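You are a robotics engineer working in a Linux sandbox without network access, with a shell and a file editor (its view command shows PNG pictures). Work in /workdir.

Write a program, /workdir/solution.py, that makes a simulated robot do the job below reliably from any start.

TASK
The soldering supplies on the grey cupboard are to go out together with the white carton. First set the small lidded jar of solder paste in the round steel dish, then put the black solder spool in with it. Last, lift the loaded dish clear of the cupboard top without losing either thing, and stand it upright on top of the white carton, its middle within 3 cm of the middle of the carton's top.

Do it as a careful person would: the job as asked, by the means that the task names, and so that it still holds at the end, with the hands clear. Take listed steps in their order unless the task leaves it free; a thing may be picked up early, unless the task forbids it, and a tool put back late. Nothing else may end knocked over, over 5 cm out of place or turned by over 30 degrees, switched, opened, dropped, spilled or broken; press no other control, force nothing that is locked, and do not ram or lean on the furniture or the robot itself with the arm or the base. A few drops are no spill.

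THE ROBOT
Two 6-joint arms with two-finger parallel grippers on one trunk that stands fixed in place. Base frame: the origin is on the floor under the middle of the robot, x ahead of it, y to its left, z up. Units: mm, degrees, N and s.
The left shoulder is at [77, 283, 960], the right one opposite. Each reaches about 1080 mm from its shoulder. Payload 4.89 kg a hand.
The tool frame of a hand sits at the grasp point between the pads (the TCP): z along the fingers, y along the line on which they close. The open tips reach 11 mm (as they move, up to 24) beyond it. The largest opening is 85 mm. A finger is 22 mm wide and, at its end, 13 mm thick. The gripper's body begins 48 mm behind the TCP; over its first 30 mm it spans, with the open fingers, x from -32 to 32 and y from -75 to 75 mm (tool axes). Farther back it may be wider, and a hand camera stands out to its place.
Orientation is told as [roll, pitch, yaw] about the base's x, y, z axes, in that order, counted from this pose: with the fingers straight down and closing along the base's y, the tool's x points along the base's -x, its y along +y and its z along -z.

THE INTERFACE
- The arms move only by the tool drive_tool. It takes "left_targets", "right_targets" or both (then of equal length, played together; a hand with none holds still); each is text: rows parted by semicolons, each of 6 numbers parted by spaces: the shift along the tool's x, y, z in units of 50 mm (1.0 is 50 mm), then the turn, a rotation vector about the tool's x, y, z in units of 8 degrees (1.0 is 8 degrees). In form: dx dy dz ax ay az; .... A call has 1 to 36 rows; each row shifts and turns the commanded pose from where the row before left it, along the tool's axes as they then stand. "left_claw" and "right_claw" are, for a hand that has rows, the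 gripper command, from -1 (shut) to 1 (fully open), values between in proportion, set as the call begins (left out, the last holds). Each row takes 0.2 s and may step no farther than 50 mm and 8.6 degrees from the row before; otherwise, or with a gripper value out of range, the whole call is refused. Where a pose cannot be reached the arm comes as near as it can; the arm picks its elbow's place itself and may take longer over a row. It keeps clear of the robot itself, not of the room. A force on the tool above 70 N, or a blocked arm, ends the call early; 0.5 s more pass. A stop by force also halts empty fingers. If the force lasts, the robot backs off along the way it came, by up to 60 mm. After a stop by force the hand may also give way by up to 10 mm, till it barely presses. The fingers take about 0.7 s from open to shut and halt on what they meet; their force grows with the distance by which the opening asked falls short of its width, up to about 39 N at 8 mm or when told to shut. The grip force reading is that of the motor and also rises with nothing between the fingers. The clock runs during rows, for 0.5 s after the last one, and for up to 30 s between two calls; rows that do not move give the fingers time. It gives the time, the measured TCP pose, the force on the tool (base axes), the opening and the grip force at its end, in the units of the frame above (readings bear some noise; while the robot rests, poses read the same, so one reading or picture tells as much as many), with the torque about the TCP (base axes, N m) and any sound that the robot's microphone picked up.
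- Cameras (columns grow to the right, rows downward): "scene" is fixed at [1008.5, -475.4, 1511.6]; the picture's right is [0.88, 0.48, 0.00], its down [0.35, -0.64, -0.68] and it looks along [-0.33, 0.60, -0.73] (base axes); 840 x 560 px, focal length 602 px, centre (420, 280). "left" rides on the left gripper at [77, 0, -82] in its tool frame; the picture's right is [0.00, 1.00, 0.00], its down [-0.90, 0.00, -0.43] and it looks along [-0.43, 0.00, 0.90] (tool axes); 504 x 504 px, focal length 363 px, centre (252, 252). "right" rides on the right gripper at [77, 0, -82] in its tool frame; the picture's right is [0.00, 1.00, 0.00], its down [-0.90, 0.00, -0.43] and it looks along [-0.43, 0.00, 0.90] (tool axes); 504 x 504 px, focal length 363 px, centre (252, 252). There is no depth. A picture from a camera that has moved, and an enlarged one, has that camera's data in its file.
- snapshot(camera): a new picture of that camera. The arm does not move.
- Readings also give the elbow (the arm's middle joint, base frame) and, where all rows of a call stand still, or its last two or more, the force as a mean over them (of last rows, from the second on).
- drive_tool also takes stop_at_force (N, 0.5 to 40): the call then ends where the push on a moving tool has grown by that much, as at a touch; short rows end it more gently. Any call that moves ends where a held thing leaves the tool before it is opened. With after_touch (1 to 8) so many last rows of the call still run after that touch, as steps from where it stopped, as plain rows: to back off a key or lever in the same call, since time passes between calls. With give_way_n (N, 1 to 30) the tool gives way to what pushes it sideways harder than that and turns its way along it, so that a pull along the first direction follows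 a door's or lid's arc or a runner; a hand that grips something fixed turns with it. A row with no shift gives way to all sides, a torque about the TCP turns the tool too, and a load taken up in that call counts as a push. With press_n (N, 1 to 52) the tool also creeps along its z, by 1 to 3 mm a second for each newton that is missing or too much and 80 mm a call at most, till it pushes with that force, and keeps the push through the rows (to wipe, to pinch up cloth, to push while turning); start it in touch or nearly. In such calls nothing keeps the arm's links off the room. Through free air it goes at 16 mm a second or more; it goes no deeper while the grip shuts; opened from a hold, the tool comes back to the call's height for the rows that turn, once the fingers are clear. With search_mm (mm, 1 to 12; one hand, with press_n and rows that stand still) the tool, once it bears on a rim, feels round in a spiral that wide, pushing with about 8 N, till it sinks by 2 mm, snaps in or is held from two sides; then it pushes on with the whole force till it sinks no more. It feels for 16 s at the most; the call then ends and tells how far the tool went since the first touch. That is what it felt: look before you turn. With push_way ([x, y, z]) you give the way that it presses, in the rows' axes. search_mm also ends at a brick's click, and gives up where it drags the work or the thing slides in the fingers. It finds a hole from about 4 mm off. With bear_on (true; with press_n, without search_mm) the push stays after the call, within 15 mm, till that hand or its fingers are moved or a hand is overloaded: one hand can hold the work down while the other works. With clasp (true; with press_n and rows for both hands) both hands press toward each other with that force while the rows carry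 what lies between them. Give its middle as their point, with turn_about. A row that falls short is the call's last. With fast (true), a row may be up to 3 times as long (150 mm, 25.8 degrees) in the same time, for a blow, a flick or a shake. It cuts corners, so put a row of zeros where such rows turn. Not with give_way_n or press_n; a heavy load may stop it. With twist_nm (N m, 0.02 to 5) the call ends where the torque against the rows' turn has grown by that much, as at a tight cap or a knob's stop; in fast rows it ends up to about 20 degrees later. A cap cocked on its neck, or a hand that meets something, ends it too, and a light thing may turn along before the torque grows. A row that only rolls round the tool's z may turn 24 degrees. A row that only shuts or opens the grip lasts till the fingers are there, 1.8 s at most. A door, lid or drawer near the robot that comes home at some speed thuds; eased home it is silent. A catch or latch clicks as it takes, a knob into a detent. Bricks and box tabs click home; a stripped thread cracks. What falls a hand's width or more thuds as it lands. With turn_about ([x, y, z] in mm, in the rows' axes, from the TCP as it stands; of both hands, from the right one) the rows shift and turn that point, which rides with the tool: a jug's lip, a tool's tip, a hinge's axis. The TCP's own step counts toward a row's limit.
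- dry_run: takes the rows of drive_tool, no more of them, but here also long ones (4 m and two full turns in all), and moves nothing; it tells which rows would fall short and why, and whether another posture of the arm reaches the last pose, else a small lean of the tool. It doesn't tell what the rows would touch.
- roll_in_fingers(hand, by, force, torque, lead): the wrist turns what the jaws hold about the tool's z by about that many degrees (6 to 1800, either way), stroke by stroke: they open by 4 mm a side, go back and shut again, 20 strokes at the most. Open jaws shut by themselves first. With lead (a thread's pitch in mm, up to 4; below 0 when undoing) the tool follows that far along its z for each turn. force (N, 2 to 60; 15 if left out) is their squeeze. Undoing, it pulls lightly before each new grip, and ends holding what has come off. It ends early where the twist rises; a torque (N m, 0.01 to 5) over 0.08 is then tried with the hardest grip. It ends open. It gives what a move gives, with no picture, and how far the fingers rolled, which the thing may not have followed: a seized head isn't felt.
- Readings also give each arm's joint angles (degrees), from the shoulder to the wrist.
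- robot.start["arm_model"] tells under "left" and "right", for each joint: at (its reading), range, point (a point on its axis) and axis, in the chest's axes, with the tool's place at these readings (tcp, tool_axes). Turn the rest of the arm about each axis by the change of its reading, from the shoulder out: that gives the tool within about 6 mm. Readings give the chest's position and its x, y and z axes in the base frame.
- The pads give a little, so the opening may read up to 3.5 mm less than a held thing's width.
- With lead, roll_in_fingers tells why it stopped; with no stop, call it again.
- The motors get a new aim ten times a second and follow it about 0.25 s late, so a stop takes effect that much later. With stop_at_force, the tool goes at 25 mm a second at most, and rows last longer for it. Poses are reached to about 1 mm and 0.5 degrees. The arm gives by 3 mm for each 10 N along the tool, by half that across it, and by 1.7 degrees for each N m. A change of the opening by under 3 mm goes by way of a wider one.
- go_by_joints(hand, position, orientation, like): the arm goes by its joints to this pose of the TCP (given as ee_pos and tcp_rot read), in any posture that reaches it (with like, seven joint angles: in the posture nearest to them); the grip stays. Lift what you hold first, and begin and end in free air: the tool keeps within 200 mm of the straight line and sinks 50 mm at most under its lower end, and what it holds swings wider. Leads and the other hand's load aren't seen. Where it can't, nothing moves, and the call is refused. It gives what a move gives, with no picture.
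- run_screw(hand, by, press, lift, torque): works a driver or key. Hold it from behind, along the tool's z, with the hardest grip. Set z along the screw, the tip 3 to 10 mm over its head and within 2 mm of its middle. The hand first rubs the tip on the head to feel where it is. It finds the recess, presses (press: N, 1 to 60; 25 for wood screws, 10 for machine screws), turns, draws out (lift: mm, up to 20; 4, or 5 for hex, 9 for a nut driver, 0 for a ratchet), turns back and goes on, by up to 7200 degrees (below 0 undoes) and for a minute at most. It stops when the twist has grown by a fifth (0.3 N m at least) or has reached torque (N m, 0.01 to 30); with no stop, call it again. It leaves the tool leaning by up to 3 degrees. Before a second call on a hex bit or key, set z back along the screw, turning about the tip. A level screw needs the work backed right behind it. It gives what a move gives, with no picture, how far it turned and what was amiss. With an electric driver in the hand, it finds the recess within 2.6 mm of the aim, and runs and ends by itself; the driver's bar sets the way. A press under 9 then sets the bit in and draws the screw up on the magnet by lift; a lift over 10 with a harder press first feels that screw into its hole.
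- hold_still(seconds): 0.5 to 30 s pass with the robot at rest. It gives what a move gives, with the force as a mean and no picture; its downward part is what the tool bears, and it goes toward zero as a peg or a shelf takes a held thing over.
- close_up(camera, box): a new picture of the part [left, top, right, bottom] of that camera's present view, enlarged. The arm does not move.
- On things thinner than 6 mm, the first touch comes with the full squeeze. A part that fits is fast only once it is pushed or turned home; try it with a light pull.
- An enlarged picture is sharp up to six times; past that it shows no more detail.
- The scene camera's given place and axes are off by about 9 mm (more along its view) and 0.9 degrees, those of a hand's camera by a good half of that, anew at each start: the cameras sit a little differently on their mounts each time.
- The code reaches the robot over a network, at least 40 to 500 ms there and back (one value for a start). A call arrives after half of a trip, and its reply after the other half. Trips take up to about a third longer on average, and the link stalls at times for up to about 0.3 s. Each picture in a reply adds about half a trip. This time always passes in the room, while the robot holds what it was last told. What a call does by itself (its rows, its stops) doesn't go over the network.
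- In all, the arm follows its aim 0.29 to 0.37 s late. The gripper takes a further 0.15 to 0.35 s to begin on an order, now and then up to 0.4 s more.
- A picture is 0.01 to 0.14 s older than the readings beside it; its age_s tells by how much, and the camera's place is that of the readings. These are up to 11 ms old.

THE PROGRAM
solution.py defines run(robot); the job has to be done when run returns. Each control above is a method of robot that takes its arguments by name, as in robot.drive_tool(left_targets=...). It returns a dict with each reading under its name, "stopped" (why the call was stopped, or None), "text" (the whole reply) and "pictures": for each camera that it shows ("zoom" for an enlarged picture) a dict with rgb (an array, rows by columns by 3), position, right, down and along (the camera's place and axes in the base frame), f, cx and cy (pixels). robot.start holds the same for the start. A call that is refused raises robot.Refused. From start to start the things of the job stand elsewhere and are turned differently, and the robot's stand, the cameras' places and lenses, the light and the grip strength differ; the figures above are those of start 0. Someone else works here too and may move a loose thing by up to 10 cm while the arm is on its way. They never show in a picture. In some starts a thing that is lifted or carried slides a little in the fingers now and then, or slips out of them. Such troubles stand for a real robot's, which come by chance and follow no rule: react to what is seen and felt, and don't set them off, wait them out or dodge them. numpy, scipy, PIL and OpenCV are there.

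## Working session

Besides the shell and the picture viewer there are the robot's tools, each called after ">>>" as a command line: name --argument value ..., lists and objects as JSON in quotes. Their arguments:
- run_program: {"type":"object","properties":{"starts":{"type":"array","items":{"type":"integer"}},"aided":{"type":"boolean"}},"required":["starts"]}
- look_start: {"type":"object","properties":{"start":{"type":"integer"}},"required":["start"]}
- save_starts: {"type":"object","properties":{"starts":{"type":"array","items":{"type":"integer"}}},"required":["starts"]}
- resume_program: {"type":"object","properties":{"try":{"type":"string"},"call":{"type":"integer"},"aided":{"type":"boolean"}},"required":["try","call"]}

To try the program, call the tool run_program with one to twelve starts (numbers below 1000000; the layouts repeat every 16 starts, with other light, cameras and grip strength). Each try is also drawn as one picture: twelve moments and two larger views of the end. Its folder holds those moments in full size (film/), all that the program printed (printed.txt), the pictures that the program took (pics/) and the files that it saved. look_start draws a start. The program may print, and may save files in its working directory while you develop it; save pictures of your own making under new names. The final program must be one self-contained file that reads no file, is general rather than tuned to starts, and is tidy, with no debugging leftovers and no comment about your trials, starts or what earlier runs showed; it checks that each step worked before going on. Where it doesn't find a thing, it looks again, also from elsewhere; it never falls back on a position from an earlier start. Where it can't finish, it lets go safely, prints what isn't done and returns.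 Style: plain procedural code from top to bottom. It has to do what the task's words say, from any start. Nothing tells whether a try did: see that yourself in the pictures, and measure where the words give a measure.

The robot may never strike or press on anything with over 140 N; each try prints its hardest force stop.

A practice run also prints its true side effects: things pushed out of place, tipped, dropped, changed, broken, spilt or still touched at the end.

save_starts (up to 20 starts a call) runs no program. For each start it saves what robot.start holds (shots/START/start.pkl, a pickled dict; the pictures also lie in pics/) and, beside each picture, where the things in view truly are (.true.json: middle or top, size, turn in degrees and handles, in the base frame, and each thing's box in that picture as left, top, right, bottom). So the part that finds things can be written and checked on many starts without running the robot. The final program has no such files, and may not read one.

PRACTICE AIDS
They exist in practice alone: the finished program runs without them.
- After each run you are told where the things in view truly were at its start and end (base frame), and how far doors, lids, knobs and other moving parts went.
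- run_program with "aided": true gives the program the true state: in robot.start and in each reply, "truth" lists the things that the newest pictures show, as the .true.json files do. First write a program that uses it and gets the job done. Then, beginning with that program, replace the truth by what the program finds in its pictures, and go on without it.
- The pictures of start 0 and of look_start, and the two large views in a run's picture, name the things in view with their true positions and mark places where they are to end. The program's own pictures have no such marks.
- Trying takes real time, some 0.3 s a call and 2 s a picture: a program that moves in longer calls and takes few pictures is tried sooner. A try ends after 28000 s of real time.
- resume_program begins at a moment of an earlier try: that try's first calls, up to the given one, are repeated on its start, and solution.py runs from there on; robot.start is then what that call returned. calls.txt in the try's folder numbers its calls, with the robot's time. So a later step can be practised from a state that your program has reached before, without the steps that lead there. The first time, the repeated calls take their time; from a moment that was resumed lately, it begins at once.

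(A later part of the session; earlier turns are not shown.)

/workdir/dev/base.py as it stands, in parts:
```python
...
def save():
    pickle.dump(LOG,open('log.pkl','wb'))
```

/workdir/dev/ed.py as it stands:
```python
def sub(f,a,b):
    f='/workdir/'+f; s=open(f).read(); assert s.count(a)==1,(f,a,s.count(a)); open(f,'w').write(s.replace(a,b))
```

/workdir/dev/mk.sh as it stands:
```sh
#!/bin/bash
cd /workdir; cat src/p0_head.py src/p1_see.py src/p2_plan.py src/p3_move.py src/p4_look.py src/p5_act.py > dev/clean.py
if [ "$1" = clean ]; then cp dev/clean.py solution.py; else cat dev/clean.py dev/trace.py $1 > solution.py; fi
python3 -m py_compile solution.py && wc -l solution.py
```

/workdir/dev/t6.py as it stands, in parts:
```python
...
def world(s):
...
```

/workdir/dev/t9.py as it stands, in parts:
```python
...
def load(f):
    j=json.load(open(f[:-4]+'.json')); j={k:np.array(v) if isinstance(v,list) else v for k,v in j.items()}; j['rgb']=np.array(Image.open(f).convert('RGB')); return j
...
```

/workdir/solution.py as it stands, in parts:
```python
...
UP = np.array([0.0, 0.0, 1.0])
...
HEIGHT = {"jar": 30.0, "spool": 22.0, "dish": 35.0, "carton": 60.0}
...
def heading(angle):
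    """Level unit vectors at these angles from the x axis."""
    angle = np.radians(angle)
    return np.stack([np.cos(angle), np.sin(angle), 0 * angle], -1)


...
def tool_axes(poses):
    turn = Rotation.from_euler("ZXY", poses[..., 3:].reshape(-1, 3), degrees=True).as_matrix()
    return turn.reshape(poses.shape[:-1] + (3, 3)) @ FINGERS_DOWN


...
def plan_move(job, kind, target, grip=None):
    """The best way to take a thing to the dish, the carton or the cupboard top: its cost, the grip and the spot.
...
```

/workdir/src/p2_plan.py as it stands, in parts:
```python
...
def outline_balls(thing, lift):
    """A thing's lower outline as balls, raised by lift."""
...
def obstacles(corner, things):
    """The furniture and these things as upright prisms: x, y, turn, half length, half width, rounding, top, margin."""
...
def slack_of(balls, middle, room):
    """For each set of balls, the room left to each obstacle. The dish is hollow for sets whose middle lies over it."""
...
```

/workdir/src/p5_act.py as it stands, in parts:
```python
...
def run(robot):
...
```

```bash
cd /workdir; python3 dev/sm.py 031_start304; awk '$1+0>=108 && $1+0<=186' runs/031_start304/trace.txt | grep -E 'TRUTH|drive|take_hold|put_away|set_down|target_moved' | cut -c1-260
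```

```text
== 031_start304
[1v] jar+ down(l p-10 y-10 z804) [1v] spool+ STOP@73.0: the held thing left the too PUTAWAY@78.5 [1v] spool+ STOP@97.9: the held thing left the too PUTAWAY@103.3 [1v] spool+ down(l p-10 y-30 z804) [1v] dish+ down(l p-10 y0 z860) [1v]
116.8    TRUTH ('jar', [806.0, 50.0, 818.0], -89.0, 0) ('dish', [830.0, 45.0, 818.0], 56.0, 0) ('spool', [842.0, 178.0, 815.0], -32.0, 0) ('screens', [830.0, -140.0, 830.0], -90.0, 0)
118.1    drive left [842.8, 182.9, 831.0] [-0.2, -10.1, -29.9] F [0.0, -0.1, -0.3] open 53.2 
121.3    drive left [841.7, 183.3, 831.1] [-0.2, -10.1, -29.9] F [0.7, 0.3, 0.1] open 40.9 
123.4 take_hold spool -> True 
127.7    TRUTH ('jar', [806.0, 50.0, 818.0], -89.0, 0) ('dish', [830.0, 45.0, 818.0], 56.0, 0) ('spool', [845.0, 39.0, 866.0], -12.0, 0) ('screens', [830.0, -140.0, 830.0], -90.0, 0)
127.7    TRUTH ('jar', [806.0, 50.0, 818.0], -89.0, 0) ('dish', [830.0, 45.0, 818.0], 56.0, 0) ('spool', [845.0, 39.0, 866.0], -12.0, 0) ('screens', [830.0, -140.0, 830.0], -90.0, 0)
127.7 target_moved dish -> False 
129.9    drive left [841.0, 44.5, 841.8] [-0.1, -10.0, -10.0] F [-0.3, 0.4, -0.8] open 40.9 
135.0    drive left [841.2, 44.6, 834.9] [-0.1, -10.1, -10.0] F [0.4, 0.0, 0.2] open 40.9 stopped in row 8 (left hand): the force on the tool changed by as much as was asked; the c
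137.2    drive left [841.2, 44.6, 834.9] [-0.1, -10.1, -10.0] F [0.8, -0.1, 0.5] open 45.7 
140.2 set_down {left 0 -10 [8.1 0.0 -31.1] 53.50 0.41 -30.00} [848.8 42.4 804.1] -> True 
142.0    drive left [810.9, 70.2, 1052.0] [0.5, 0.0, -0.2] F [0.6, 0.1, 0.9] open 85.0 
144.2    TRUTH ('jar', [807.0, 51.0, 818.0], -88.0, 0) ('dish', [831.0, 47.0, 818.0], 57.0, 0) ('spool', [844.0, 41.0, 819.0], -11.0, 0) ('screens', [830.0, -140.0, 830.0], -90.0, 0)
144.2    drive left [810.9, 70.2, 1052.1] [0.5, 0.0, -0.2] F [0.1, -0.5, -0.4] open 18.6 
151.5    TRUTH ('jar', [807.0, 51.0, 818.0], -88.0, 0) ('dish', [831.0, 47.0, 818.0], 57.0, 0) ('spool', [844.0, 41.0, 819.0], -11.0, 0) ('screens', [830.0, -140.0, 830.0], -90.0, 0)
154.4    drive left [828.9, 95.8, 835.9] [-8.2, -9.9, 1.4] F [0.4, -1.1, -0.3] open 18.6 
159.4    drive left [828.5, 95.1, 837.0] [-8.3, -9.9, 1.4] F [0.6, -0.6, -0.5] open 5.8 
160.7 take_hold dish -> True 
165.9    TRUTH ('jar', [806.0, -135.0, 892.0], -88.0, 1) ('dish', [831.0, -139.0, 892.0], 57.0, 1) ('spool', [844.0, -144.0, 893.0], -10.0, 1) ('screens', [830.0, -140.0, 830.0], -90.0, 0)
165.9 target_moved carton -> False 
167.8    drive left [827.9, -92.1, 902.7] [-8.1, -9.9, 1.4] F [0.2, 0.0, -1.1] open 5.8 
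169.1    drive left [829.1, -91.8, 897.4] [-8.4, -9.9, 1.4] F [-0.7, -0.5, -1.8] open 5.8 stopped in row 8 (left hand): the force on the tool changed by as much as was asked; the c
171.3    drive left [829.2, -91.8, 897.5] [-8.4, -9.9, 1.4] F [0.5, -0.2, -0.4] open 16.9 
174.2 set_down {left -8.30 -10 [2.2 -48.0 -36.6] 18.50 0.04 0.00} [830.7 -140.0 860.0] -> True 
176.1    drive left [716.0, -140.1, 1029.2] [0.0, -14.9, 0.0] F [1.2, -0.6, -0.7] open 84.6 
178.9    TRUTH ('jar', [808.0, -135.0, 878.0], -88.0, 0) ('dish', [832.0, -139.0, 878.0], 57.0, 0) ('spool', [845.0, -144.0, 879.0], -10.0, 0) ('screens', [830.0, -140.0, 830.0], -90.0, 0)
```

```bash
cd /workdir; awk '$1+0>=60 && $1+0<=108' runs/031_start304/trace.txt | grep -E 'TRUTH|drive|take_hold|put_away|set_down|target_moved|plan_move' | cut -c1-260; echo; grep -h -B3 'left the too' runs/0{24,28,29,30,31}_*/trace.txt | grep -E 'take_hold|left the' | cut -c1-110
```

```text
 63.1    TRUTH ('jar', [806.0, 50.0, 818.0], -89.0, 0) ('dish', [830.0, 45.0, 818.0], 56.0, 0) ('spool', [844.0, 171.0, 815.0], -29.0, 0) ('screens', [830.0, -140.0, 830.0], -90.0, 0)
 66.2    drive left [844.8, 174.1, 829.5] [0.0, -0.3, -20.2] F [0.3, 0.1, -0.4] open 54.2 
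 71.1    drive left [845.4, 174.5, 829.5] [0.0, -0.3, -20.2] F [0.0, 0.6, 1.1] open 40.0 
 73.0 take_hold spool -> True 
 73.0    drive left [844.4, 174.9, 880.9] [0.0, -0.3, -20.2] F [0.3, -0.1, 0.1] open 0.0 stopped in row 5 (left hand): the held thing left the tool; the commanded pose is now the 
 75.1    drive left [844.4, 174.8, 880.9] [0.0, -0.3, -20.2] F [1.1, 0.2, -0.4] open 46.7 
 78.5 put_away  -> None 
 80.3    drive left [809.6, 71.2, 1049.8] [0.1, 0.0, -0.2] F [-0.5, -0.3, -0.8] open 85.3 
 82.6    TRUTH ('jar', [806.0, 50.0, 818.0], -89.0, 0) ('dish', [830.0, 45.0, 818.0], 56.0, 0) ('spool', [841.0, 175.0, 815.0], -30.0, 0) ('screens', [830.0, -140.0, 830.0], -90.0, 0)
 82.6 plan_move spool dish -> (6.11 {left 0 -10 [7.9 0.0 -31.3] 53.50 0.41 30.00} [844.6 34.7 803.9 -40.0 -0.0]) (2s)
 82.6    drive left [809.6, 71.2, 1049.7] [0.1, 0.0, -0.2] F [-0.2, 0.2, 0.5] open 53.2 
 90.5    TRUTH ('jar', [806.0, 50.0, 818.0], -89.0, 0) ('dish', [830.0, 45.0, 818.0], 56.0, 0) ('spool', [841.0, 175.0, 815.0], -30.0, 0) ('screens', [830.0, -140.0, 830.0], -90.0, 0)
 92.8    drive left [841.6, 173.6, 832.1] [0.0, -9.9, 30.1] F [0.0, -0.4, -0.8] open 53.2 
 96.0    drive left [841.4, 172.1, 831.7] [0.0, -9.9, 30.1] F [0.5, 0.0, 0.8] open 40.4 
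 97.9 take_hold spool -> True 
 97.9    drive left [840.8, 172.3, 882.7] [0.0, -9.9, 30.2] F [-0.6, -0.1, -0.4] open 0.0 stopped in row 5 (left hand): the held thing left the tool; the commanded pose is now the 
100.1    drive left [840.8, 172.4, 882.6] [0.0, -9.9, 30.2] F [-0.3, 0.0, -0.3] open 46.4 
103.3 put_away  -> None 
105.2    drive left [807.4, 72.1, 1051.7] [-0.1, -0.4, 0.1] F [-0.4, 0.4, -0.4] open 85.0 
107.6    TRUTH ('jar', [806.0, 50.0, 818.0], -89.0, 0) ('dish', [830.0, 45.0, 818.0], 56.0, 0) ('spool', [842.0, 178.0, 815.0], -32.0, 0) ('screens', [830.0, -140.0, 830.0], -90.0, 0)
107.6 plan_move spool dish -> (6.69 {left 0 -10 [7.9 0.0 -31.3] 53.50 0.41 -30.00} [848.5 43.1 803.8 -10.0 -0.0]) (3s)
107.6    drive left [807.4, 72.1, 1051.8] [-0.1, -0.4, 0.1] F [0.5, 0.7, 0.6] open 53.2 

236.1 take_hold dish -> True 
236.1    drive left [919.6, 17.3, 907.2] [-9.4, -29.5, -25.2] F [0.4, 0.1, 0.6] open 0.0 stopped in row 7 (lef
122.2 take_hold spool -> True 
122.2    drive left [923.1, 207.6, 878.3] [0.0, -10.1, 9.8] F [0.0, 0.8, 1.2] open 0.2 stopped in row 4 (left 
100.1 take_hold spool -> True 
100.1    drive left [920.3, 199.2, 878.1] [0.0, -20.2, 39.8] F [0.4, 0.1, 0.2] open 0.1 stopped in row 4 (left
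 73.0 take_hold spool -> True 
 73.0    drive left [844.4, 174.9, 880.9] [0.0, -0.3, -20.2] F [0.3, -0.1, 0.1] open 0.0 stopped in row 5 (lef
 97.9 take_hold spool -> True 
 97.9    drive left [840.8, 172.3, 882.7] [0.0, -9.9, 30.2] F [-0.6, -0.1, -0.4] open 0.0 stopped in row 5 (le
```

```bash
cd /workdir; dev/mk.sh clean; cp -r src bak/src_final1; python3 -m pyflakes solution.py 2>&1 | head; python3 - <<'EOF'
import ast,re
s=open('/workdir/solution.py').read(); t=ast.parse(s)
names=[n.name for n in t.body if isinstance(n,ast.FunctionDef)]+[x.id for n in t.body if isinstance(n,ast.Assign) for tg in n.targets for x in ast.walk(tg) if isinstance(x,ast.Name)]
print('unused:',[n for n in names if len(re.findall(r'\b'+n+r'\b',s))<2])
for f in [n for n in ast.walk(t) if isinstance(n,ast.FunctionDef)]:
    used={x.id for x in ast.walk(f) if isinstance(x,ast.Name) and isinstance(x.ctx,ast.Load)}
    for a in f.args.args:
        if a.arg not in used: print('unused arg',f.name,a.arg)
    for x in ast.walk(f):
        if isinstance(x,ast.Name) and isinstance(x.ctx,ast.Store) and x.id not in used and x.id!='_': print('unused var',f.name,x.id)
print('max line',max(map(len,s.split('\n'))))
EOF
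grep -n -i -E 'open\(|pickle|truth|print\(|trial|debug|start [0-9]|import ' solution.py; sed -n '/^def set_down/,$p' solution.py
```

```text
1134 solution.py
python3.13: No module named pyflakes
unused: ['run']
max line 135
7:import cv2
8:import numpy as np
9:from scipy.ndimage import gaussian_filter1d, map_coordinates
10:from scipy.optimize import least_squares
11:from scipy.signal import fftconvolve
12:from scipy.sparse.csgraph import dijkstra
13:from scipy.spatial.transform import Rotation
1132:        print(f"Stopped, as {trouble}. Not seen to be done: {', '.join(undone)}.")
1134:        print("The jar and the spool are in the dish, and the dish stands on the middle of the carton.")
def set_down(job, kind, grip, base, yaw):
    """Lower the held thing until it touches, and let go unless that is sooner than a slide explains. Tells whether it was let go."""
    hand = grip["hand"]
    pose, entry = holding_poses(grip, np.array([base, entry_over(job, kind, base)]), np.full(2, yaw))
    settle(job, hand, entry)
    if not move(job, hand, pose + [0, 0, 6, 0, 0, 0], 5, stop_at_force=3):
        settle(job, hand, pose + [0, 0, 6, 0, 0, 0])
        move(job, hand, pose - [0, 0, 9, 0, 0, 0], 1.5, stop_at_force=3)
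    if holds(job, hand, kind) and measured_pose(job, hand)[2] > pose[2] + 20:
        return False
    let_go(job, hand, kind)
    return True


def let_go(job, hand, kind):
    """Open the fingers just enough and draw them up and out."""
    set_opening(job, hand, GRIPPED_WIDTH[kind] + (11 if kind == "dish" else 5.5))
    move(job, hand, raised(job["aim"][hand], 48), 10)
    job["holding"] = None


def carry(job, kind, target, grip, spot):
    """Take a thing to its spot. If anything is amiss it is left standing, for the next survey to sort out."""
    if not take_hold(job, kind, grip):
        return
    hand, thing = grip["hand"], job["things"][kind]
    job["holding"] = (hand, kind)
    along = carried_with(job, kind)
    home = np.r_[thing["base"], grip["yaw"], 0]
    for attempt in range(5):
        # The thing travels low, just over the rim of the dish or the top of the carton.
        entry = entry_over(job, kind, spot[:3])
        entry[2] = max(entry[2], home[2] + 50)
        now = job["aim"][hand]
        rise = entry[2] - now[2] - grip["held"][2]
        if rise > 5 and move(job, hand, now + [0, 0, rise, 0, 0, 0], 12):
            break
        outline = outline_balls({"kind": kind, "base": grip["held"], "turn": thing["turn"] - grip["yaw"]}, -3)
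        outline[:, :3] = outline[:, :3] @ tool_axes(np.r_[0, 0, 0, 0, now[4:]])
        balls = np.vstack([hand_balls(GRIPPED_WIDTH[kind]), outline])
        over = holding_poses(grip, entry, spot[3:4])[0]
        arrived = holds(job, hand, kind) and travel(job, hand, over, balls, room_without(job, *along), 16)
        if not holds(job, hand, kind):
            break
        new_spot = None
        if arrived:
            if kind != "dish":
                measure_held(job, kind, grip)
            loose = target in job["things"]
            before = job["things"][target]["base"] if loose else 0
            moved = loose and target_moved(job, grip, target)
            if moved is False:
                base = spot[:3] + (job["things"][target]["base"] - before if loose else 0)
                if set_down(job, kind, grip, base, spot[3]):
                    thing["base"] = base
                    return
                if target == "home":
                    break
            elif moved and attempt < 3:
                new_spot = plan_move(job, kind, target, grip)[2]
        spot, target = (home, "home") if new_spot is None else (new_spot, target)
    put_away(job)


def put_away(job):
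    """Whatever a hand may still hold is lowered until it touches, and let go."""
    if job["holding"]:
        hand, kind = job["holding"]
        if opening_of(job, hand) > 1:
            pose = job["aim"][hand]
            move(job, hand, np.r_[pose[:2], TOP + 15, pose[3:]], 3, stop_at_force=3)
        let_go(job, hand, kind)


def drag(job, kind, hand, pose, way):
    """Rest a fingertip on top of the thing and draw it along the way."""
    job["tried"].append((job["things"][kind]["base"], hand, pose))
    if not bring(job, hand, raised(pose, 25), DRAG_OPENING):
        return
    job["busy"] = hand
    shift = still_there(job, hand, kind)
    if shift is None:
        return
    pose = pose + np.r_[shift, 0, 0, 0]
    settle(job, hand, raised(pose, 9))
    if move(job, hand, raised(pose, -7), 1.5, stop_at_force=3):
        goal = job["aim"][hand] + np.r_[way, 0, 0, 0]
        move(job, hand, goal, 4, press_n=4, push_way=list(-UP @ tool_axes(goal)))
        job["aim"][hand][:3] = measured_pose(job, hand)[:3]
    move(job, hand, raised(job["aim"][hand], 40), 10)


# ---------------------------------------------------------------- the job

def next_to_move(job):
    """Which thing has to be moved next, or None when all is done."""
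    things = job["things"]
    jar_out, spool_out = (np.linalg.norm((things[kind]["base"] - things["dish"]["base"])[:2]) for kind in ("jar", "spool"))
    if not in_dish(job, "jar") or (jar_out < 19.5 and spool_out > 55):
        return "jar"
    if not in_dish(job, "spool"):
        return "spool"
    if np.linalg.norm(things["dish"]["base"] - things["carton"]["base"] - HEIGHT["carton"] * UP) > 18:
        return "dish"
    return None


def do_step(job, kind):
    """Carry the thing straight to its place if that is easy; else set it aside or draw it out first. False if there is no way."""
    target = "carton" if kind == "dish" else "dish"
    cost, grip, spot = plan_move(job, kind, target)
    if kind != "dish" and cost > 10 + 3 * job["detours"]:
        job["detours"] += 1
        aside_cost, aside_grip, aside_spot = plan_move(job, kind, "cupboard")
        if aside_cost + 3 < cost:
            cost, target, grip, spot = aside_cost + 3, "cupboard", aside_grip, aside_spot
        drag_cost, hand, pose, way = plan_drag(job, kind)
        if drag_cost + 12 < cost:
            drag(job, kind, hand, pose, way)
            return True
    if np.isinf(cost):
        return False
    carry(job, kind, target, grip, spot)
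    return True


def work(job):
    """Survey, do the next step, and survey again to check it, until all is done. Gives the trouble that ended it, if any."""
    if not all(calibrate(job, hand) for hand in SIDE):
        return "a hand's camera could not be calibrated"
    if not locate_cupboard(job):
        return "the cupboard was not found"
    for attempts_left in range(11, -1, -1):
        missing = survey(job)
        if missing:
            return "there is no sight of the " + " or the ".join(missing)
        job["step"] = next_to_move(job)
        if job["step"] is None:
            return None
        if not attempts_left:
            return "too many attempts failed"
        if not do_step(job, job["step"]):
            return f"there is no clear way to move the {job['step']}"


def run(robot):
    job = {"robot": robot, "readings": robot.start, "camera": {}, "corner": None, "things": {}, "step": "jar",
           "busy": "left", "holding": None, "detours": 0, "tried": []}
    job["aim"] = {hand: measured_pose(job, hand) for hand in SIDE}
    try:
        trouble = work(job)
    except robot.Refused as refusal:
        trouble = f"the robot refused a call ({refusal})"
        put_away(job)
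    if job["corner"] is not None:
        for hand in SIDE:
            park(job, hand)
    if trouble:
        undone = list(STEPS.values())[list(STEPS).index(job["step"]):]
        print(f"Stopped, as {trouble}. Not seen to be done: {', '.join(undone)}.")
    else:
        print("The jar and the spool are in the dish, and the dish stands on the middle of the carton.")
```

```bash
cd /workdir; cat > /tmp/e3.py <<'EOF'
import sys; sys.path.insert(0,'/workdir/dev')
from ed import sub
sub('src/p5_act.py','''    """Lower the held thing until it touches, and let go unless that is sooner than a slide explains. Tells whether it was let go."""''',
'''    """Lower the held thing until it touches and let go, unless it touches too soon. Tells whether it was let go."""''')
sub('src/p5_act.py','pose[2] + 20:','pose[2] + LONGEST_SLIDE:')
sub('src/p0_head.py','''YAWS = ''','''LONGEST_SLIDE = 20.0  # how far a thing can sink in the fingers and still be held
YAWS = ''')
EOF
python3 /tmp/e3.py; dev/mk.sh clean; rm -rf bak/src_final1; cp -r src bak/src_final1; cp solution.py bak/solution_final1.py
python3 - <<'EOF'
import sys,pickle,types,numpy as np
sys.path.insert(0,'/workdir'); import solution as S
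start=pickle.load(open('/workdir/shots/0/start.pkl','rb'))
class Refused(Exception): pass
def refuse(**k): raise Refused('test')
S.run(types.SimpleNamespace(start=start,Refused=Refused,drive_tool=refuse))
w=S.work
for step in S.STEPS:
    S.work=lambda job:(job.update(step=step),'too many attempts failed')[1]
    S.run(types.SimpleNamespace(start=start,Refused=Refused))
exec(open('/workdir/dev/t6.py').read().split("if __name__")[0])
job=world(8); job['bare']=np.zeros((0,3)); job['things']['spool']['base'][2]=835
print(plan_move(job,'spool','cupboard'))
EOF
awk 'length>130' solution.py | cut -c1-140
```

```text
1135 solution.py
Stopped, as the robot refused a call (test). Not seen to be done: putting the jar in the dish, putting the spool in with it, standing the dish on the carton.
Stopped, as too many attempts failed. Not seen to be done: putting the jar in the dish, putting the spool in with it, standing the dish on the carton.
Stopped, as too many attempts failed. Not seen to be done: putting the spool in with it, standing the dish on the carton.
Stopped, as too many attempts failed. Not seen to be done: standing the dish on the carton.
(inf, None, None)
    caught = kind == "spool" and not grip and slack_of(outline_balls(thing, 6), thing["base"], obstacles(job["corner"], [])).min() < -3
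    poses[:, :3] = thing["base"] + HEIGHT[kind] * UP - 3 * heading(poses[:, 3]) - np.einsum("nij,nj->ni", tool_axes(poses), lowest)
```

```bash
cd /workdir; cat > /tmp/e4.py <<'EOF'
import sys; sys.path.insert(0,'/workdir/dev')
from ed import sub
sub('src/p2_plan.py','''    caught = kind == "spool" and not grip and slack_of(outline_balls(thing, 6), thing["base"], obstacles(job["corner"], [])).min() < -3
    if caught or not len(spots):
''','''    under_furniture = slack_of(outline_balls(thing, 6), thing["base"], obstacles(job["corner"], [])).min() < -3
    if not len(spots) or (kind == "spool" and not grip and under_furniture):
''')
sub('src/p2_plan.py','''    poses[:, :3] = thing["base"] + HEIGHT[kind] * UP - 3 * heading(poses[:, 3]) - np.einsum("nij,nj->ni", tool_axes(poses), lowest)
''','''    touched = thing["base"] + HEIGHT[kind] * UP - 3 * heading(poses[:, 3])
    poses[:, :3] = touched - np.einsum("nij,nj->ni", tool_axes(poses), lowest)
''')
EOF
python3 /tmp/e4.py; dev/mk.sh clean; rm -rf bak/src_final1; cp -r src bak/src_final1; cp solution.py bak/solution_final1.py
python3 dev/t6.py > /tmp/t6_after.txt 2>&1; diff <(sed -E 's/ [0-9]+s//g' /tmp/t6_before.txt | head -16) <(sed -E 's/ [0-9]+s//g' /tmp/t6_after.txt) && echo same plans
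```

```text
1136 solution.py
same plans
```

>>> run_program --starts '[1000,1001,1002,1003,1004,1005,1006,1007,1008,1009,1010,1011]' --aided false

```text
start 1000: the program ran to its end; ended at 160 s after 112 calls; force stops 0; side effects: none; picture: runs/032_start1000/film.png
truly, at the start (base frame, mm): solder paste jar middle [920.0, 200.0, 814.0], turned -90.0 degrees; steel dish middle [850.0, 100.0, 818.0], turned -90.0 degrees; solder spool middle [946.0, 121.0, 815.0], turned 91.0 degrees; sealed carton of phone screens middle [815.0, -94.0, 830.0], turned -72.0 degrees; blue keypad phone middle [830.0, -260.0, 806.0], turned -90.0 degrees
truly, at the end (base frame, mm): solder paste jar middle [791.0, -91.0, 878.0], turned -100.0 degrees; steel dish middle [816.0, -95.0, 878.0], turned -90.0 degrees; solder spool middle [828.0, -98.0, 878.0], turned 10.0 degrees; sealed carton of phone screens middle [815.0, -94.0, 830.0], turned -72.0 degrees
truly, parts that move: buzzers drawer slides from 0 (shut) to 113 (open) mm: 0 at the start, 0 to 0 on the way, 0 at the end; shields drawer slides from 0 (shut) to 113 (open) mm: -0 at the start, -0 to -0 on the way, -0 at the end; speakers drawer slides from 0 (shut) to 113 (open) mm: -0 at the start, -0 to -0 on the way, -0 at the end; flex strips drawer slides from 0 (shut) to 113 (open) mm: 0 at the start, 0 to 0 on the way, 0 at the end; sockets drawer slides from 0 (shut) to 113 (open) mm: -0 at the start, -0 to -0 on the way, -0 at the end; antennas drawer slides from 0 (shut) to 113 (open) mm: -0 at the start, -0 to -0 on the way, -0 at the end; picks drawer slides from 0 (shut) to 113 (open) mm: 0 at the start, 0 to 0 on the way, 0 at the end; lenses drawer slides from 0 (shut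) to 113 (open) mm: -0 at the start, -0 to -0 on the way, -0 at the end
The jar and the spool are in the dish, and the dish stands on the middle of the carton.

start 1001: the program ran to its end; ended at 298 s after 170 calls; force stops 0; side effects: none; picture: runs/032_start1001/film.png
truly, at the start (base frame, mm): solder paste jar middle [920.0, 150.0, 814.0], turned -90.0 degrees; steel dish middle [836.0, 36.0, 818.0], turned 10.0 degrees; solder spool middle [773.0, 382.0, 815.0], turned -93.0 degrees; sealed carton of phone screens middle [830.0, -140.0, 830.0], turned -90.0 degrees; new battery middle [850.0, 350.0, 802.0], turned -84.0 degrees; flat battery middle [850.0, 260.0, 802.0], turned -94.0 degrees; blue keypad phone middle [830.0, -310.0, 806.0], turned -90.0 degrees
truly, at the end (base frame, mm): solder paste jar middle [810.0, -147.0, 878.0], turned -57.0 degrees; steel dish middle [833.0, -140.0, 878.0], turned 38.0 degrees; solder spool middle [845.0, -140.0, 879.0], turned -75.0 degrees; sealed carton of phone screens middle [830.0, -140.0, 830.0], turned -90.0 degrees
truly, parts that move: buzzers drawer slides from 0 (shut) to 113 (open) mm: 0 at the start, 0 to 0 on the way, 0 at the end; shields drawer slides from 0 (shut) to 113 (open) mm: -0 at the start, -0 to -0 on the way, -0 at the end; sockets drawer slides from 0 (shut) to 113 (open) mm: -0 at the start, -0 to -0 on the way, -0 at the end; antennas drawer slides from 0 (shut) to 113 (open) mm: -0 at the start, -0 to -0 on the way, -0 at the end; picks drawer slides from 0 (shut) to 113 (open) mm: 0 at the start, 0 to 0 on the way, 0 at the end; lenses drawer slides from 0 (shut) to 113 (open) mm: -0 at the start, -0 to -0 on the way, -0 at the end; odds drawer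 slides from 0 (shut) to 113 (open) mm: -0 at the start, -0 to -0 on the way, -0 at the end; clips drawer slides from 0 (shut) to 113 (open) mm: 0 at the start, 0 to 0 on the way, 0 at the end
The jar and the spool are in the dish, and the dish stands on the middle of the carton.

start 1002: the program ran to its end; ended at 259 s after 137 calls; force stops 0; side effects: none; picture: runs/032_start1002/film.png
truly, at the start (base frame, mm): solder paste jar middle [920.0, 150.0, 814.0], turned -90.0 degrees; steel dish middle [823.0, 29.0, 818.0], turned 86.0 degrees; solder spool middle [928.0, 226.0, 815.0], turned -126.0 degrees; sealed carton of phone screens middle [830.0, -140.0, 830.0], turned -90.0 degrees
truly, at the end (base frame, mm): solder paste jar middle [805.0, -138.0, 878.0], turned -88.0 degrees; steel dish middle [830.0, -142.0, 878.0], turned 89.0 degrees; solder spool middle [842.0, -146.0, 879.0], turned -4.0 degrees; sealed carton of phone screens middle [830.0, -140.0, 830.0], turned -90.0 degrees
truly, parts that move: buzzers drawer slides from 0 (shut) to 113 (open) mm: 0 at the start, 0 to 0 on the way, 0 at the end; shields drawer slides from 0 (shut) to 113 (open) mm: -0 at the start, -0 to -0 on the way, -0 at the end; speakers drawer slides from 0 (shut) to 113 (open) mm: -0 at the start, -0 to -0 on the way, -0 at the end; flex strips drawer slides from 0 (shut) to 113 (open) mm: 0 at the start, 0 to 0 on the way, 0 at the end; sockets drawer slides from 0 (shut) to 113 (open) mm: -0 at the start, -0 to -0 on the way, -0 at the end; antennas drawer slides from 0 (shut) to 113 (open) mm: -0 at the start, -0 to -0 on the way, -0 at the end; picks drawer slides from 0 (shut) to 113 (open) mm: 0 at the start, 0 to 0 on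 the way, 0 at the end; sim trays drawer slides from 0 (shut) to 113 (open) mm: 0 at the start, 0 to 0 on the way, 0 at the end
The jar and the spool are in the dish, and the dish stands on the middle of the carton.

start 1003: the program ran to its end; ended at 278 s after 159 calls; force stops 0; side effects: none; picture: runs/032_start1003/film.png
truly, at the start (base frame, mm): solder paste jar middle [620.0, 150.0, 814.0], turned -90.0 degrees; steel dish middle [512.0, 41.0, 818.0], turned 91.0 degrees; solder spool middle [673.0, 209.0, 815.0], turned -90.0 degrees; sealed carton of phone screens middle [500.0, -150.0, 830.0], turned 91.0 degrees; blue keypad phone middle [530.0, -310.0, 806.0], turned -90.0 degrees; battery charger plug middle [843.0, -120.0, 930.0], turned -90.0 degrees; wiping cloth middle [694.0, -273.0, 803.0]; battery charger middle [690.0, -60.0, 813.0], turned -90.0 degrees; flat battery middle [550.0, 260.0, 802.0], turned -94.0 degrees; buzzers drawer middle [769.0, 76.0, 1026.0], slid to 0.0 (shut 0.0, open 113.0); green circuit board middle [780.0, -310.0, 801.0], turned -90.0 degrees; shields drawer middle [769.0, 76.0, 974.0], slid to -0.0 (shut 0.0, open 113.0); battery charger cord middle [811.0, -104.0, 830.0]; new battery middle [550.0, 350.0, 802.0], turned -84.0 degrees; lid middle [620.0, 150.0, 825.0], turned -90.0 degrees; sockets drawer middle [769.0, 76.0, 922.0], slid to -0.0 (shut 0.0, open 113.0)
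truly, at the end (base frame, mm): solder paste jar middle [476.0, -144.0, 878.0], turned -113.0 degrees; steel dish middle [500.0, -150.0, 878.0], turned 88.0 degrees; solder spool middle [511.0, -157.0, 879.0], turned -103.0 degrees; sealed carton of phone screens middle [500.0, -150.0, 830.0], turned 91.0 degrees; lid middle [476.0, -144.0, 889.0], turned -113.0 degrees; blue keypad phone middle [530.0, -310.0, 806.0], turned -90.0 degrees; flat battery middle [550.0, 260.0, 802.0], turned -94.0 degrees; new battery middle [550.0, 350.0, 802.0], turned -84.0 degrees; sim trays drawer middle [769.0, 254.0, 1026.0], slid to 0.0 (shut 0.0, open 113.0); speakers drawer middle [769.0, 165.0, 1026.0], slid to -0.0 (shut 0.0, open 113.0); ports drawer middle [769.0, 254.0, 974.0], slid to 0.0 (shut 0.0, open 113.0); screws drawer middle [769.0, 343.0, 1026.0], slid to 0.0 (shut 0.0, open 113.0); wiping cloth middle [694.0, -273.0, 803.0]; flex strips drawer middle [769.0, 165.0, 974.0], slid to 0.0 (shut 0.0, open 113.0)
truly, parts that move: buzzers drawer slides from 0 (shut) to 113 (open) mm: 0 at the start, 0 to 0 on the way, 0 at the end; shields drawer slides from 0 (shut) to 113 (open) mm: -0 at the start, -0 to -0 on the way, -0 at the end; sockets drawer slides from 0 (shut) to 113 (open) mm: -0 at the start, -0 to -0 on the way, -0 at the end; sim trays drawer slides from 0 (shut) to 113 (open) mm: 0 at the start, 0 to 0 on the way, 0 at the end; speakers drawer slides from 0 (shut) to 113 (open) mm: -0 at the start, -0 to -0 on the way, -0 at the end; flex strips drawer slides from 0 (shut) to 113 (open) mm: 0 at the start, 0 to 0 on the way, 0 at the end; antennas drawer slides from 0 (shut) to 113 (open) mm: -0 at the start, -0 to -0 on the way, -0 at the end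; picks drawer slides from 0 (shut) to 113 (open) mm: 0 at the start, 0 to 0 on the way, 0 at the end
The jar and the spool are in the dish, and the dish stands on the middle of the carton.

start 1004: the program ran to its end; ended at 164 s after 100 calls; force stops 0; side effects: none; picture: runs/032_start1004/film.png
truly, at the start (base frame, mm): solder paste jar middle [920.0, 100.0, 814.0], turned -90.0 degrees; steel dish middle [799.0, 3.0, 818.0], turned 96.0 degrees; solder spool middle [925.0, 24.0, 815.0], turned 50.0 degrees; sealed carton of phone screens middle [830.0, -190.0, 830.0], turned -90.0 degrees; blue keypad phone middle [830.0, -360.0, 806.0], turned -90.0 degrees; new battery middle [850.0, 300.0, 802.0], turned -84.0 degrees; flat battery middle [850.0, 210.0, 802.0], turned -94.0 degrees
truly, at the end (base frame, mm): solder paste jar middle [807.0, -185.0, 878.0], turned -103.0 degrees; steel dish middle [832.0, -190.0, 878.0], turned 94.0 degrees; solder spool middle [845.0, -195.0, 879.0], turned -3.0 degrees; sealed carton of phone screens middle [830.0, -190.0, 830.0], turned -90.0 degrees
truly, parts that move: buzzers drawer slides from 0 (shut) to 113 (open) mm: 0 at the start, 0 to 0 on the way, 0 at the end; shields drawer slides from 0 (shut) to 113 (open) mm: -0 at the start, -0 to -0 on the way, -0 at the end; speakers drawer slides from 0 (shut) to 113 (open) mm: -0 at the start, -0 to -0 on the way, -0 at the end; flex strips drawer slides from 0 (shut) to 113 (open) mm: 0 at the start, 0 to 0 on the way, 0 at the end; sockets drawer slides from 0 (shut) to 113 (open) mm: -0 at the start, -0 to -0 on the way, -0 at the end; antennas drawer slides from 0 (shut) to 113 (open) mm: -0 at the start, -0 to -0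 on the way, -0 at the end; picks drawer slides from 0 (shut) to 113 (open) mm: 0 at the start, 0 to 0 on the way, 0 at the end; sim trays drawer slides from 0 (shut) to 113 (open) mm: 0 at the start, 0 to 0 on the way, 0 at the end
The jar and the spool are in the dish, and the dish stands on the middle of the carton.

start 1005: the program ran to its end; ended at 346 s after 220 calls; force stops 0; side effects: none; picture: runs/032_start1005/film.png
truly, at the start (base frame, mm): solder paste jar middle [970.0, 100.0, 814.0], turned -90.0 degrees; steel dish middle [899.0, -25.0, 818.0], turned -91.0 degrees; solder spool middle [1004.0, 27.0, 815.0], turned 140.0 degrees; sealed carton of phone screens middle [857.0, -202.0, 830.0], turned 100.0 degrees; flat battery middle [900.0, 210.0, 802.0], turned -94.0 degrees; new battery middle [900.0, 300.0, 802.0], turned -84.0 degrees; lid middle [970.0, 100.0, 825.0], turned -90.0 degrees
truly, at the end (base frame, mm): solder paste jar middle [834.0, -202.0, 878.0], turned -81.0 degrees; steel dish middle [856.0, -201.0, 878.0], turned -86.0 degrees; solder spool middle [867.0, -203.0, 879.0], turned -90.0 degrees; sealed carton of phone screens middle [857.0, -202.0, 830.0], turned 100.0 degrees
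truly, parts that move: buzzers drawer slides from 0 (shut) to 113 (open) mm: 0 at the start, 0 to 0 on the way, 0 at the end; shields drawer slides from 0 (shut) to 113 (open) mm: -0 at the start, -0 to -0 on the way, -0 at the end; speakers drawer slides from 0 (shut) to 113 (open) mm: -0 at the start, -0 to -0 on the way, -0 at the end; sockets drawer slides from 0 (shut) to 113 (open) mm: -0 at the start, -0 to -0 on the way, -0 at the end; flex strips drawer slides from 0 (shut) to 113 (open) mm: 0 at the start, 0 to 0 on the way, 0 at the end; antennas drawer slides from 0 (shut) to 113 (open) mm: -0 at the start, -0 to -0 on the way, -0 at the end; picks drawer slides from 0 (shut) to 113 (open) mm: 0 at the start, 0 to 0 on the way, 0 at the end; sim trays drawer slides from 0 (shut) to 113 (open) mm: 0 at the start, 0 to 0 on the way, 0 at the end
The jar and the spool are in the dish, and the dish stands on the middle of the carton.

start 1006: the program ran to its end; ended at 220 s after 134 calls; force stops 0; side effects: none; picture: runs/032_start1006/film.png
truly, at the start (base frame, mm): solder paste jar middle [920.0, 150.0, 814.0], turned -90.0 degrees; steel dish middle [822.0, 141.0, 818.0], turned 78.0 degrees; solder spool middle [937.0, 285.0, 815.0], turned -7.0 degrees; sealed carton of phone screens middle [829.0, -173.0, 830.0], turned 90.0 degrees; new battery middle [850.0, 350.0, 802.0], turned -84.0 degrees; flat battery middle [850.0, 260.0, 802.0], turned -94.0 degrees
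truly, at the end (base frame, mm): solder paste jar middle [807.0, -171.0, 878.0], turned -99.0 degrees; steel dish middle [832.0, -175.0, 878.0], turned 78.0 degrees; solder spool middle [844.0, -175.0, 879.0], turned 4.0 degrees; sealed carton of phone screens middle [829.0, -173.0, 830.0], turned 90.0 degrees
truly, parts that move: picks drawer slides from 0 (shut) to 113 (open) mm: 0 at the start, 0 to 0 on the way, 0 at the end; sim trays drawer slides from 0 (shut) to 113 (open) mm: 0 at the start, 0 to 0 on the way, 0 at the end; ports drawer slides from 0 (shut) to 113 (open) mm: 0 at the start, 0 to 0 on the way, 0 at the end; lenses drawer slides from 0 (shut) to 113 (open) mm: -0 at the start, -0 to -0 on the way, -0 at the end; mics drawer slides from 0 (shut) to 113 (open) mm: 0 at the start, 0 to 0 on the way, 0 at the end; odds drawer slides from 0 (shut) to 113 (open) mm: -0 at the start, -0 to -0 on the way, -0 at the end; clips drawer slides from 0 (shut) to 113 (open) mm: 0 at the start, 0 to 0 on the way, 0 at the end; fuses drawer slides from 0 (shut) to 113 (open) mm: 0 at the start, 0 to 0 on the way, 0 at the end
The jar and the spool are in the dish, and the dish stands on the middle of the carton.

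start 1007: the program ran to its end; ended at 155 s after 102 calls; force stops 0; side effects: none; picture: runs/032_start1007/film.png
truly, at the start (base frame, mm): solder paste jar middle [870.0, 150.0, 814.0], turned -90.0 degrees; steel dish middle [764.0, 53.0, 818.0], turned 12.0 degrees; solder spool middle [803.0, 173.0, 815.0], turned -79.0 degrees; sealed carton of phone screens middle [780.0, -140.0, 830.0], turned -90.0 degrees; flat battery middle [800.0, 260.0, 802.0], turned -94.0 degrees; new battery middle [800.0, 350.0, 802.0], turned -84.0 degrees; blue keypad phone middle [780.0, -310.0, 806.0], turned -90.0 degrees
truly, at the end (base frame, mm): solder paste jar middle [757.0, -136.0, 878.0], turned -85.0 degrees; steel dish middle [780.0, -140.0, 878.0], turned 12.0 degrees; solder spool middle [793.0, -142.0, 879.0], turned -3.0 degrees; sealed carton of phone screens middle [780.0, -140.0, 830.0], turned -90.0 degrees
truly, parts that move: buzzers drawer slides from 0 (shut) to 113 (open) mm: 0 at the start, 0 to 0 on the way, 0 at the end; shields drawer slides from 0 (shut) to 113 (open) mm: -0 at the start, -0 to -0 on the way, -0 at the end; speakers drawer slides from 0 (shut) to 113 (open) mm: -0 at the start, -0 to -0 on the way, -0 at the end; flex strips drawer slides from 0 (shut) to 113 (open) mm: 0 at the start, 0 to 0 on the way, 0 at the end; sockets drawer slides from 0 (shut) to 113 (open) mm: -0 at the start, -0 to -0 on the way, -0 at the end; antennas drawer slides from 0 (shut) to 113 (open) mm: -0 at the start, -0 to -0 on the way, -0 at the end; picks drawer slides from 0 (shut) to 113 (open) mm: 0 at the start, 0 to 0 on the way, 0 at the end; sim trays drawer slides from 0 (shut) to 113 (open) mm: 0 at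 the start, 0 to 0 on the way, 0 at the end
The jar and the spool are in the dish, and the dish stands on the middle of the carton.

start 1008: the program ran to its end; ended at 267 s after 154 calls; force stops 0; side effects: none; picture: runs/032_start1008/film.png
truly, at the start (base frame, mm): solder paste jar middle [920.0, 150.0, 814.0], turned -90.0 degrees; steel dish middle [834.0, 44.0, 818.0], turned 55.0 degrees; solder spool middle [844.0, 171.0, 815.0], turned -29.0 degrees; sealed carton of phone screens middle [830.0, -140.0, 830.0], turned -90.0 degrees; blue keypad phone middle [830.0, -310.0, 806.0], turned -90.0 degrees; flat battery middle [850.0, 260.0, 802.0], turned -94.0 degrees; wiping cloth middle [994.0, -273.0, 803.0]
truly, at the end (base frame, mm): solder paste jar middle [808.0, -141.0, 878.0], turned -109.0 degrees; steel dish middle [833.0, -140.0, 878.0], turned 55.0 degrees; solder spool middle [842.0, -158.0, 879.0], turned -6.0 degrees; sealed carton of phone screens middle [830.0, -140.0, 830.0], turned -90.0 degrees
truly, parts that move: buzzers drawer slides from 0 (shut) to 113 (open) mm: 0 at the start, 0 to 0 on the way, 0 at the end; shields drawer slides from 0 (shut) to 113 (open) mm: -0 at the start, -0 to -0 on the way, -0 at the end; speakers drawer slides from 0 (shut) to 113 (open) mm: -0 at the start, -0 to -0 on the way, -0 at the end; flex strips drawer slides from 0 (shut) to 113 (open) mm: 0 at the start, 0 to 0 on the way, 0 at the end; sockets drawer slides from 0 (shut) to 113 (open) mm: -0 at the start, -0 to -0 on the way, -0 at the end; antennas drawer slides from 0 (shut) to 113 (open) mm: -0 at the start, -0 to -0 on the way, -0 at the end; picks drawer slides from 0 (shut) to 113 (open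) mm: 0 at the start, 0 to 0 on the way, 0 at the end; sim trays drawer slides from 0 (shut) to 113 (open) mm: 0 at the start, 0 to 0 on the way, 0 at the end
The jar and the spool are in the dish, and the dish stands on the middle of the carton.

start 1009: the program ran to its end; ended at 197 s after 106 calls; force stops 0; side effects: none; picture: runs/032_start1009/film.png
truly, at the start (base frame, mm): solder paste jar middle [920.0, 100.0, 814.0], turned -90.0 degrees; steel dish middle [850.0, 0.0, 818.0], turned -90.0 degrees; solder spool middle [796.0, 102.0, 815.0], turned 60.0 degrees; sealed carton of phone screens middle [830.0, -190.0, 830.0], turned -90.0 degrees
truly, at the end (base frame, mm): solder paste jar middle [807.0, -187.0, 878.0], turned -86.0 degrees; steel dish middle [831.0, -190.0, 878.0], turned -88.0 degrees; solder spool middle [844.0, -192.0, 879.0], turned 13.0 degrees; sealed carton of phone screens middle [830.0, -190.0, 830.0], turned -90.0 degrees
truly, parts that move: buzzers drawer slides from 0 (shut) to 113 (open) mm: 0 at the start, 0 to 0 on the way, 0 at the end; shields drawer slides from 0 (shut) to 113 (open) mm: -0 at the start, -0 to -0 on the way, -0 at the end; speakers drawer slides from 0 (shut) to 113 (open) mm: -0 at the start, -0 to -0 on the way, -0 at the end; flex strips drawer slides from 0 (shut) to 113 (open) mm: 0 at the start, 0 to 0 on the way, 0 at the end; sockets drawer slides from 0 (shut) to 113 (open) mm: -0 at the start, -0 to -0 on the way, -0 at the end; antennas drawer slides from 0 (shut) to 113 (open) mm: -0 at the start, -0 to -0 on the way, -0 at the end; picks drawer slides from 0 (shut) to 113 (open) mm: 0 at the start, 0 to 0 on the way, 0 at the end; sim trays drawer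 slides from 0 (shut) to 113 (open) mm: 0 at the start, 0 to 0 on the way, 0 at the end
The jar and the spool are in the dish, and the dish stands on the middle of the carton.

start 1010: the program ran to its end; ended at 155 s after 103 calls; force stops 0; side effects: none; picture: runs/032_start1010/film.png
truly, at the start (base frame, mm): solder paste jar middle [920.0, 150.0, 814.0], turned -90.0 degrees; steel dish middle [850.0, 50.0, 818.0], turned -90.0 degrees; solder spool middle [801.0, 176.0, 815.0], turned 179.0 degrees; sealed carton of phone screens middle [830.0, -140.0, 830.0], turned -90.0 degrees; blue keypad phone middle [830.0, -310.0, 806.0], turned -90.0 degrees
truly, at the end (base frame, mm): solder paste jar middle [810.0, -147.0, 878.0], turned -65.0 degrees; steel dish middle [831.0, -140.0, 878.0], turned -62.0 degrees; solder spool middle [842.0, -139.0, 879.0], turned -72.0 degrees; sealed carton of phone screens middle [830.0, -140.0, 830.0], turned -90.0 degrees
truly, parts that move: buzzers drawer slides from 0 (shut) to 113 (open) mm: 0 at the start, 0 to 0 on the way, 0 at the end; shields drawer slides from 0 (shut) to 113 (open) mm: -0 at the start, -0 to -0 on the way, -0 at the end; speakers drawer slides from 0 (shut) to 113 (open) mm: -0 at the start, -0 to -0 on the way, -0 at the end; flex strips drawer slides from 0 (shut) to 113 (open) mm: 0 at the start, 0 to 0 on the way, 0 at the end; sockets drawer slides from 0 (shut) to 113 (open) mm: -0 at the start, -0 to -0 on the way, -0 at the end; antennas drawer slides from 0 (shut) to 113 (open) mm: -0 at the start, -0 to -0 on the way, -0 at the end; picks drawer slides from 0 (shut) to 113 (open) mm: 0 at the start, 0 to 0 on the way, 0 at the end; sim trays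 drawer slides from 0 (shut) to 113 (open) mm: 0 at the start, 0 to 0 on the way, 0 at the end
The jar and the spool are in the dish, and the dish stands on the middle of the carton.

start 1011: the program ran to its end; ended at 175 s after 116 calls; force stops 0; side effects: none; picture: runs/032_start1011/film.png
truly, at the start (base frame, mm): solder paste jar middle [920.0, 150.0, 814.0], turned -90.0 degrees; steel dish middle [805.0, 62.0, 818.0], turned 11.0 degrees; solder spool middle [962.0, 215.0, 815.0], turned 57.0 degrees; sealed carton of phone screens middle [830.0, -140.0, 830.0], turned -90.0 degrees; new battery middle [850.0, 350.0, 802.0], turned -84.0 degrees; flat battery middle [850.0, 260.0, 802.0], turned -94.0 degrees; screws drawer middle [1069.0, 344.0, 1026.0], slid to 0.0 (shut 0.0, open 113.0); sim trays drawer middle [1069.0, 255.0, 1026.0], slid to 0.0 (shut 0.0, open 113.0); lid middle [920.0, 150.0, 825.0], turned -90.0 degrees
truly, at the end (base frame, mm): solder paste jar middle [808.0, -137.0, 878.0], turned -107.0 degrees; steel dish middle [833.0, -140.0, 878.0], turned 15.0 degrees; solder spool middle [843.0, -146.0, 879.0], turned 4.0 degrees; sealed carton of phone screens middle [830.0, -140.0, 830.0], turned -90.0 degrees
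truly, parts that move: screws drawer slides from 0 (shut) to 113 (open) mm: 0 at the start, 0 to 0 on the way, 0 at the end; sim trays drawer slides from 0 (shut) to 113 (open) mm: 0 at the start, 0 to 0 on the way, 0 at the end; buzzers drawer slides from 0 (shut) to 113 (open) mm: 0 at the start, 0 to 0 on the way, 0 at the end; shields drawer slides from 0 (shut) to 113 (open) mm: -0 at the start, -0 to -0 on the way, -0 at the end; speakers drawer slides from 0 (shut) to 113 (open) mm: -0 at the start, -0 to -0 on the way, -0 at the end; flex strips drawer slides from 0 (shut) to 113 (open) mm: 0 at the start, 0 to 0 on the way, 0 at the end; sockets drawer slides from 0 (shut) to 113 (open) mm: -0 at the start, -0 to -0 on the way, -0 at the end; antennas drawer slides from 0 (shut) to 113 (open) mm: -0 at the start, -0 to -0 on the way, -0 at the end
The jar and the spool are in the dish, and the dish stands on the middle of the carton.
```

```bash
cd /workdir; ls runs/032_start1005; cat runs/032_start1005/printed.txt; ls runs/032_start1005/pics | head -8; cat runs/032_start1005/pics/$(ls runs/032_start1005/pics | grep json | sed -n 9p); sed -n 20,30p runs/032_start1005/calls.txt; cat dev/mont.py
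cat > dev/ends.py <<'EOF'
"""ends.py PREFIX : the last enlarged picture of the dish in each try -> /tmp/m.png"""
import sys,glob
from PIL import Image,ImageDraw
runs=sorted(glob.glob(f'/workdir/runs/{sys.argv[1]}_*')); W=320
M=Image.new('RGB',(4*W,W*((len(runs)+3)//4)))
for i,r in enumerate(runs):
    z=sorted(glob.glob(r+'/pics/*_zoom.png'))
    im=Image.open(z[-3]).convert('RGB').resize((W,W)); ImageDraw.Draw(im).text((4,4),r.split('start')[1],fill=(255,0,0)); M.paste(im,(i%4*W,i//4*W))
M.save('/tmp/m.png')
EOF
python3 dev/ends.py 032
```

```text
calls.txt
film
film.png
pics
printed.txt
solution.py
The jar and the spool are in the dish, and the dish stands on the middle of the carton.
000_left.json
000_left.png
000_right.json
000_right.png
000_scene.json
000_scene.png
002_left.json
002_left.png
{"position": [730.0, 16.6, 1105.5], "right": [-0.0021, 1.0, 0.001], "down": [0.8162, 0.0011, 0.5777], "along": [0.5777, 0.002, -0.8162], "f": 1278.1, "cx": 408.8, "cy": 331.3, "age_s": 0.117}20 29.4 s close_up
21 30.7 s drive_tool
22 31.7 s drive_tool
23 32.7 s drive_tool
24 35.1 s drive_tool
25 36.1 s drive_tool
26 37.5 s drive_tool
27 39.4 s drive_tool
28 42.4 s drive_tool
29 42.6 s snapshot
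30 44.0 s snapshot
import sys
from PIL import Image
out=sys.argv[1]; cols=int(sys.argv[2]); sc=float(sys.argv[3]); ims=[Image.open(f).convert('RGB') for f in sys.argv[4:]]
ims=[i.resize((int(i.width*sc),int(i.height*sc)),Image.LANCZOS) for i in ims]
w=max(i.width for i in ims); h=max(i.height for i in ims); rows=(len(ims)+cols-1)//cols
M=Image.new('RGB',(w*cols,h*rows))
for k,i in enumerate(ims): M.paste(i,((k%cols)*w,(k//cols)*h))
M.save(out)
```

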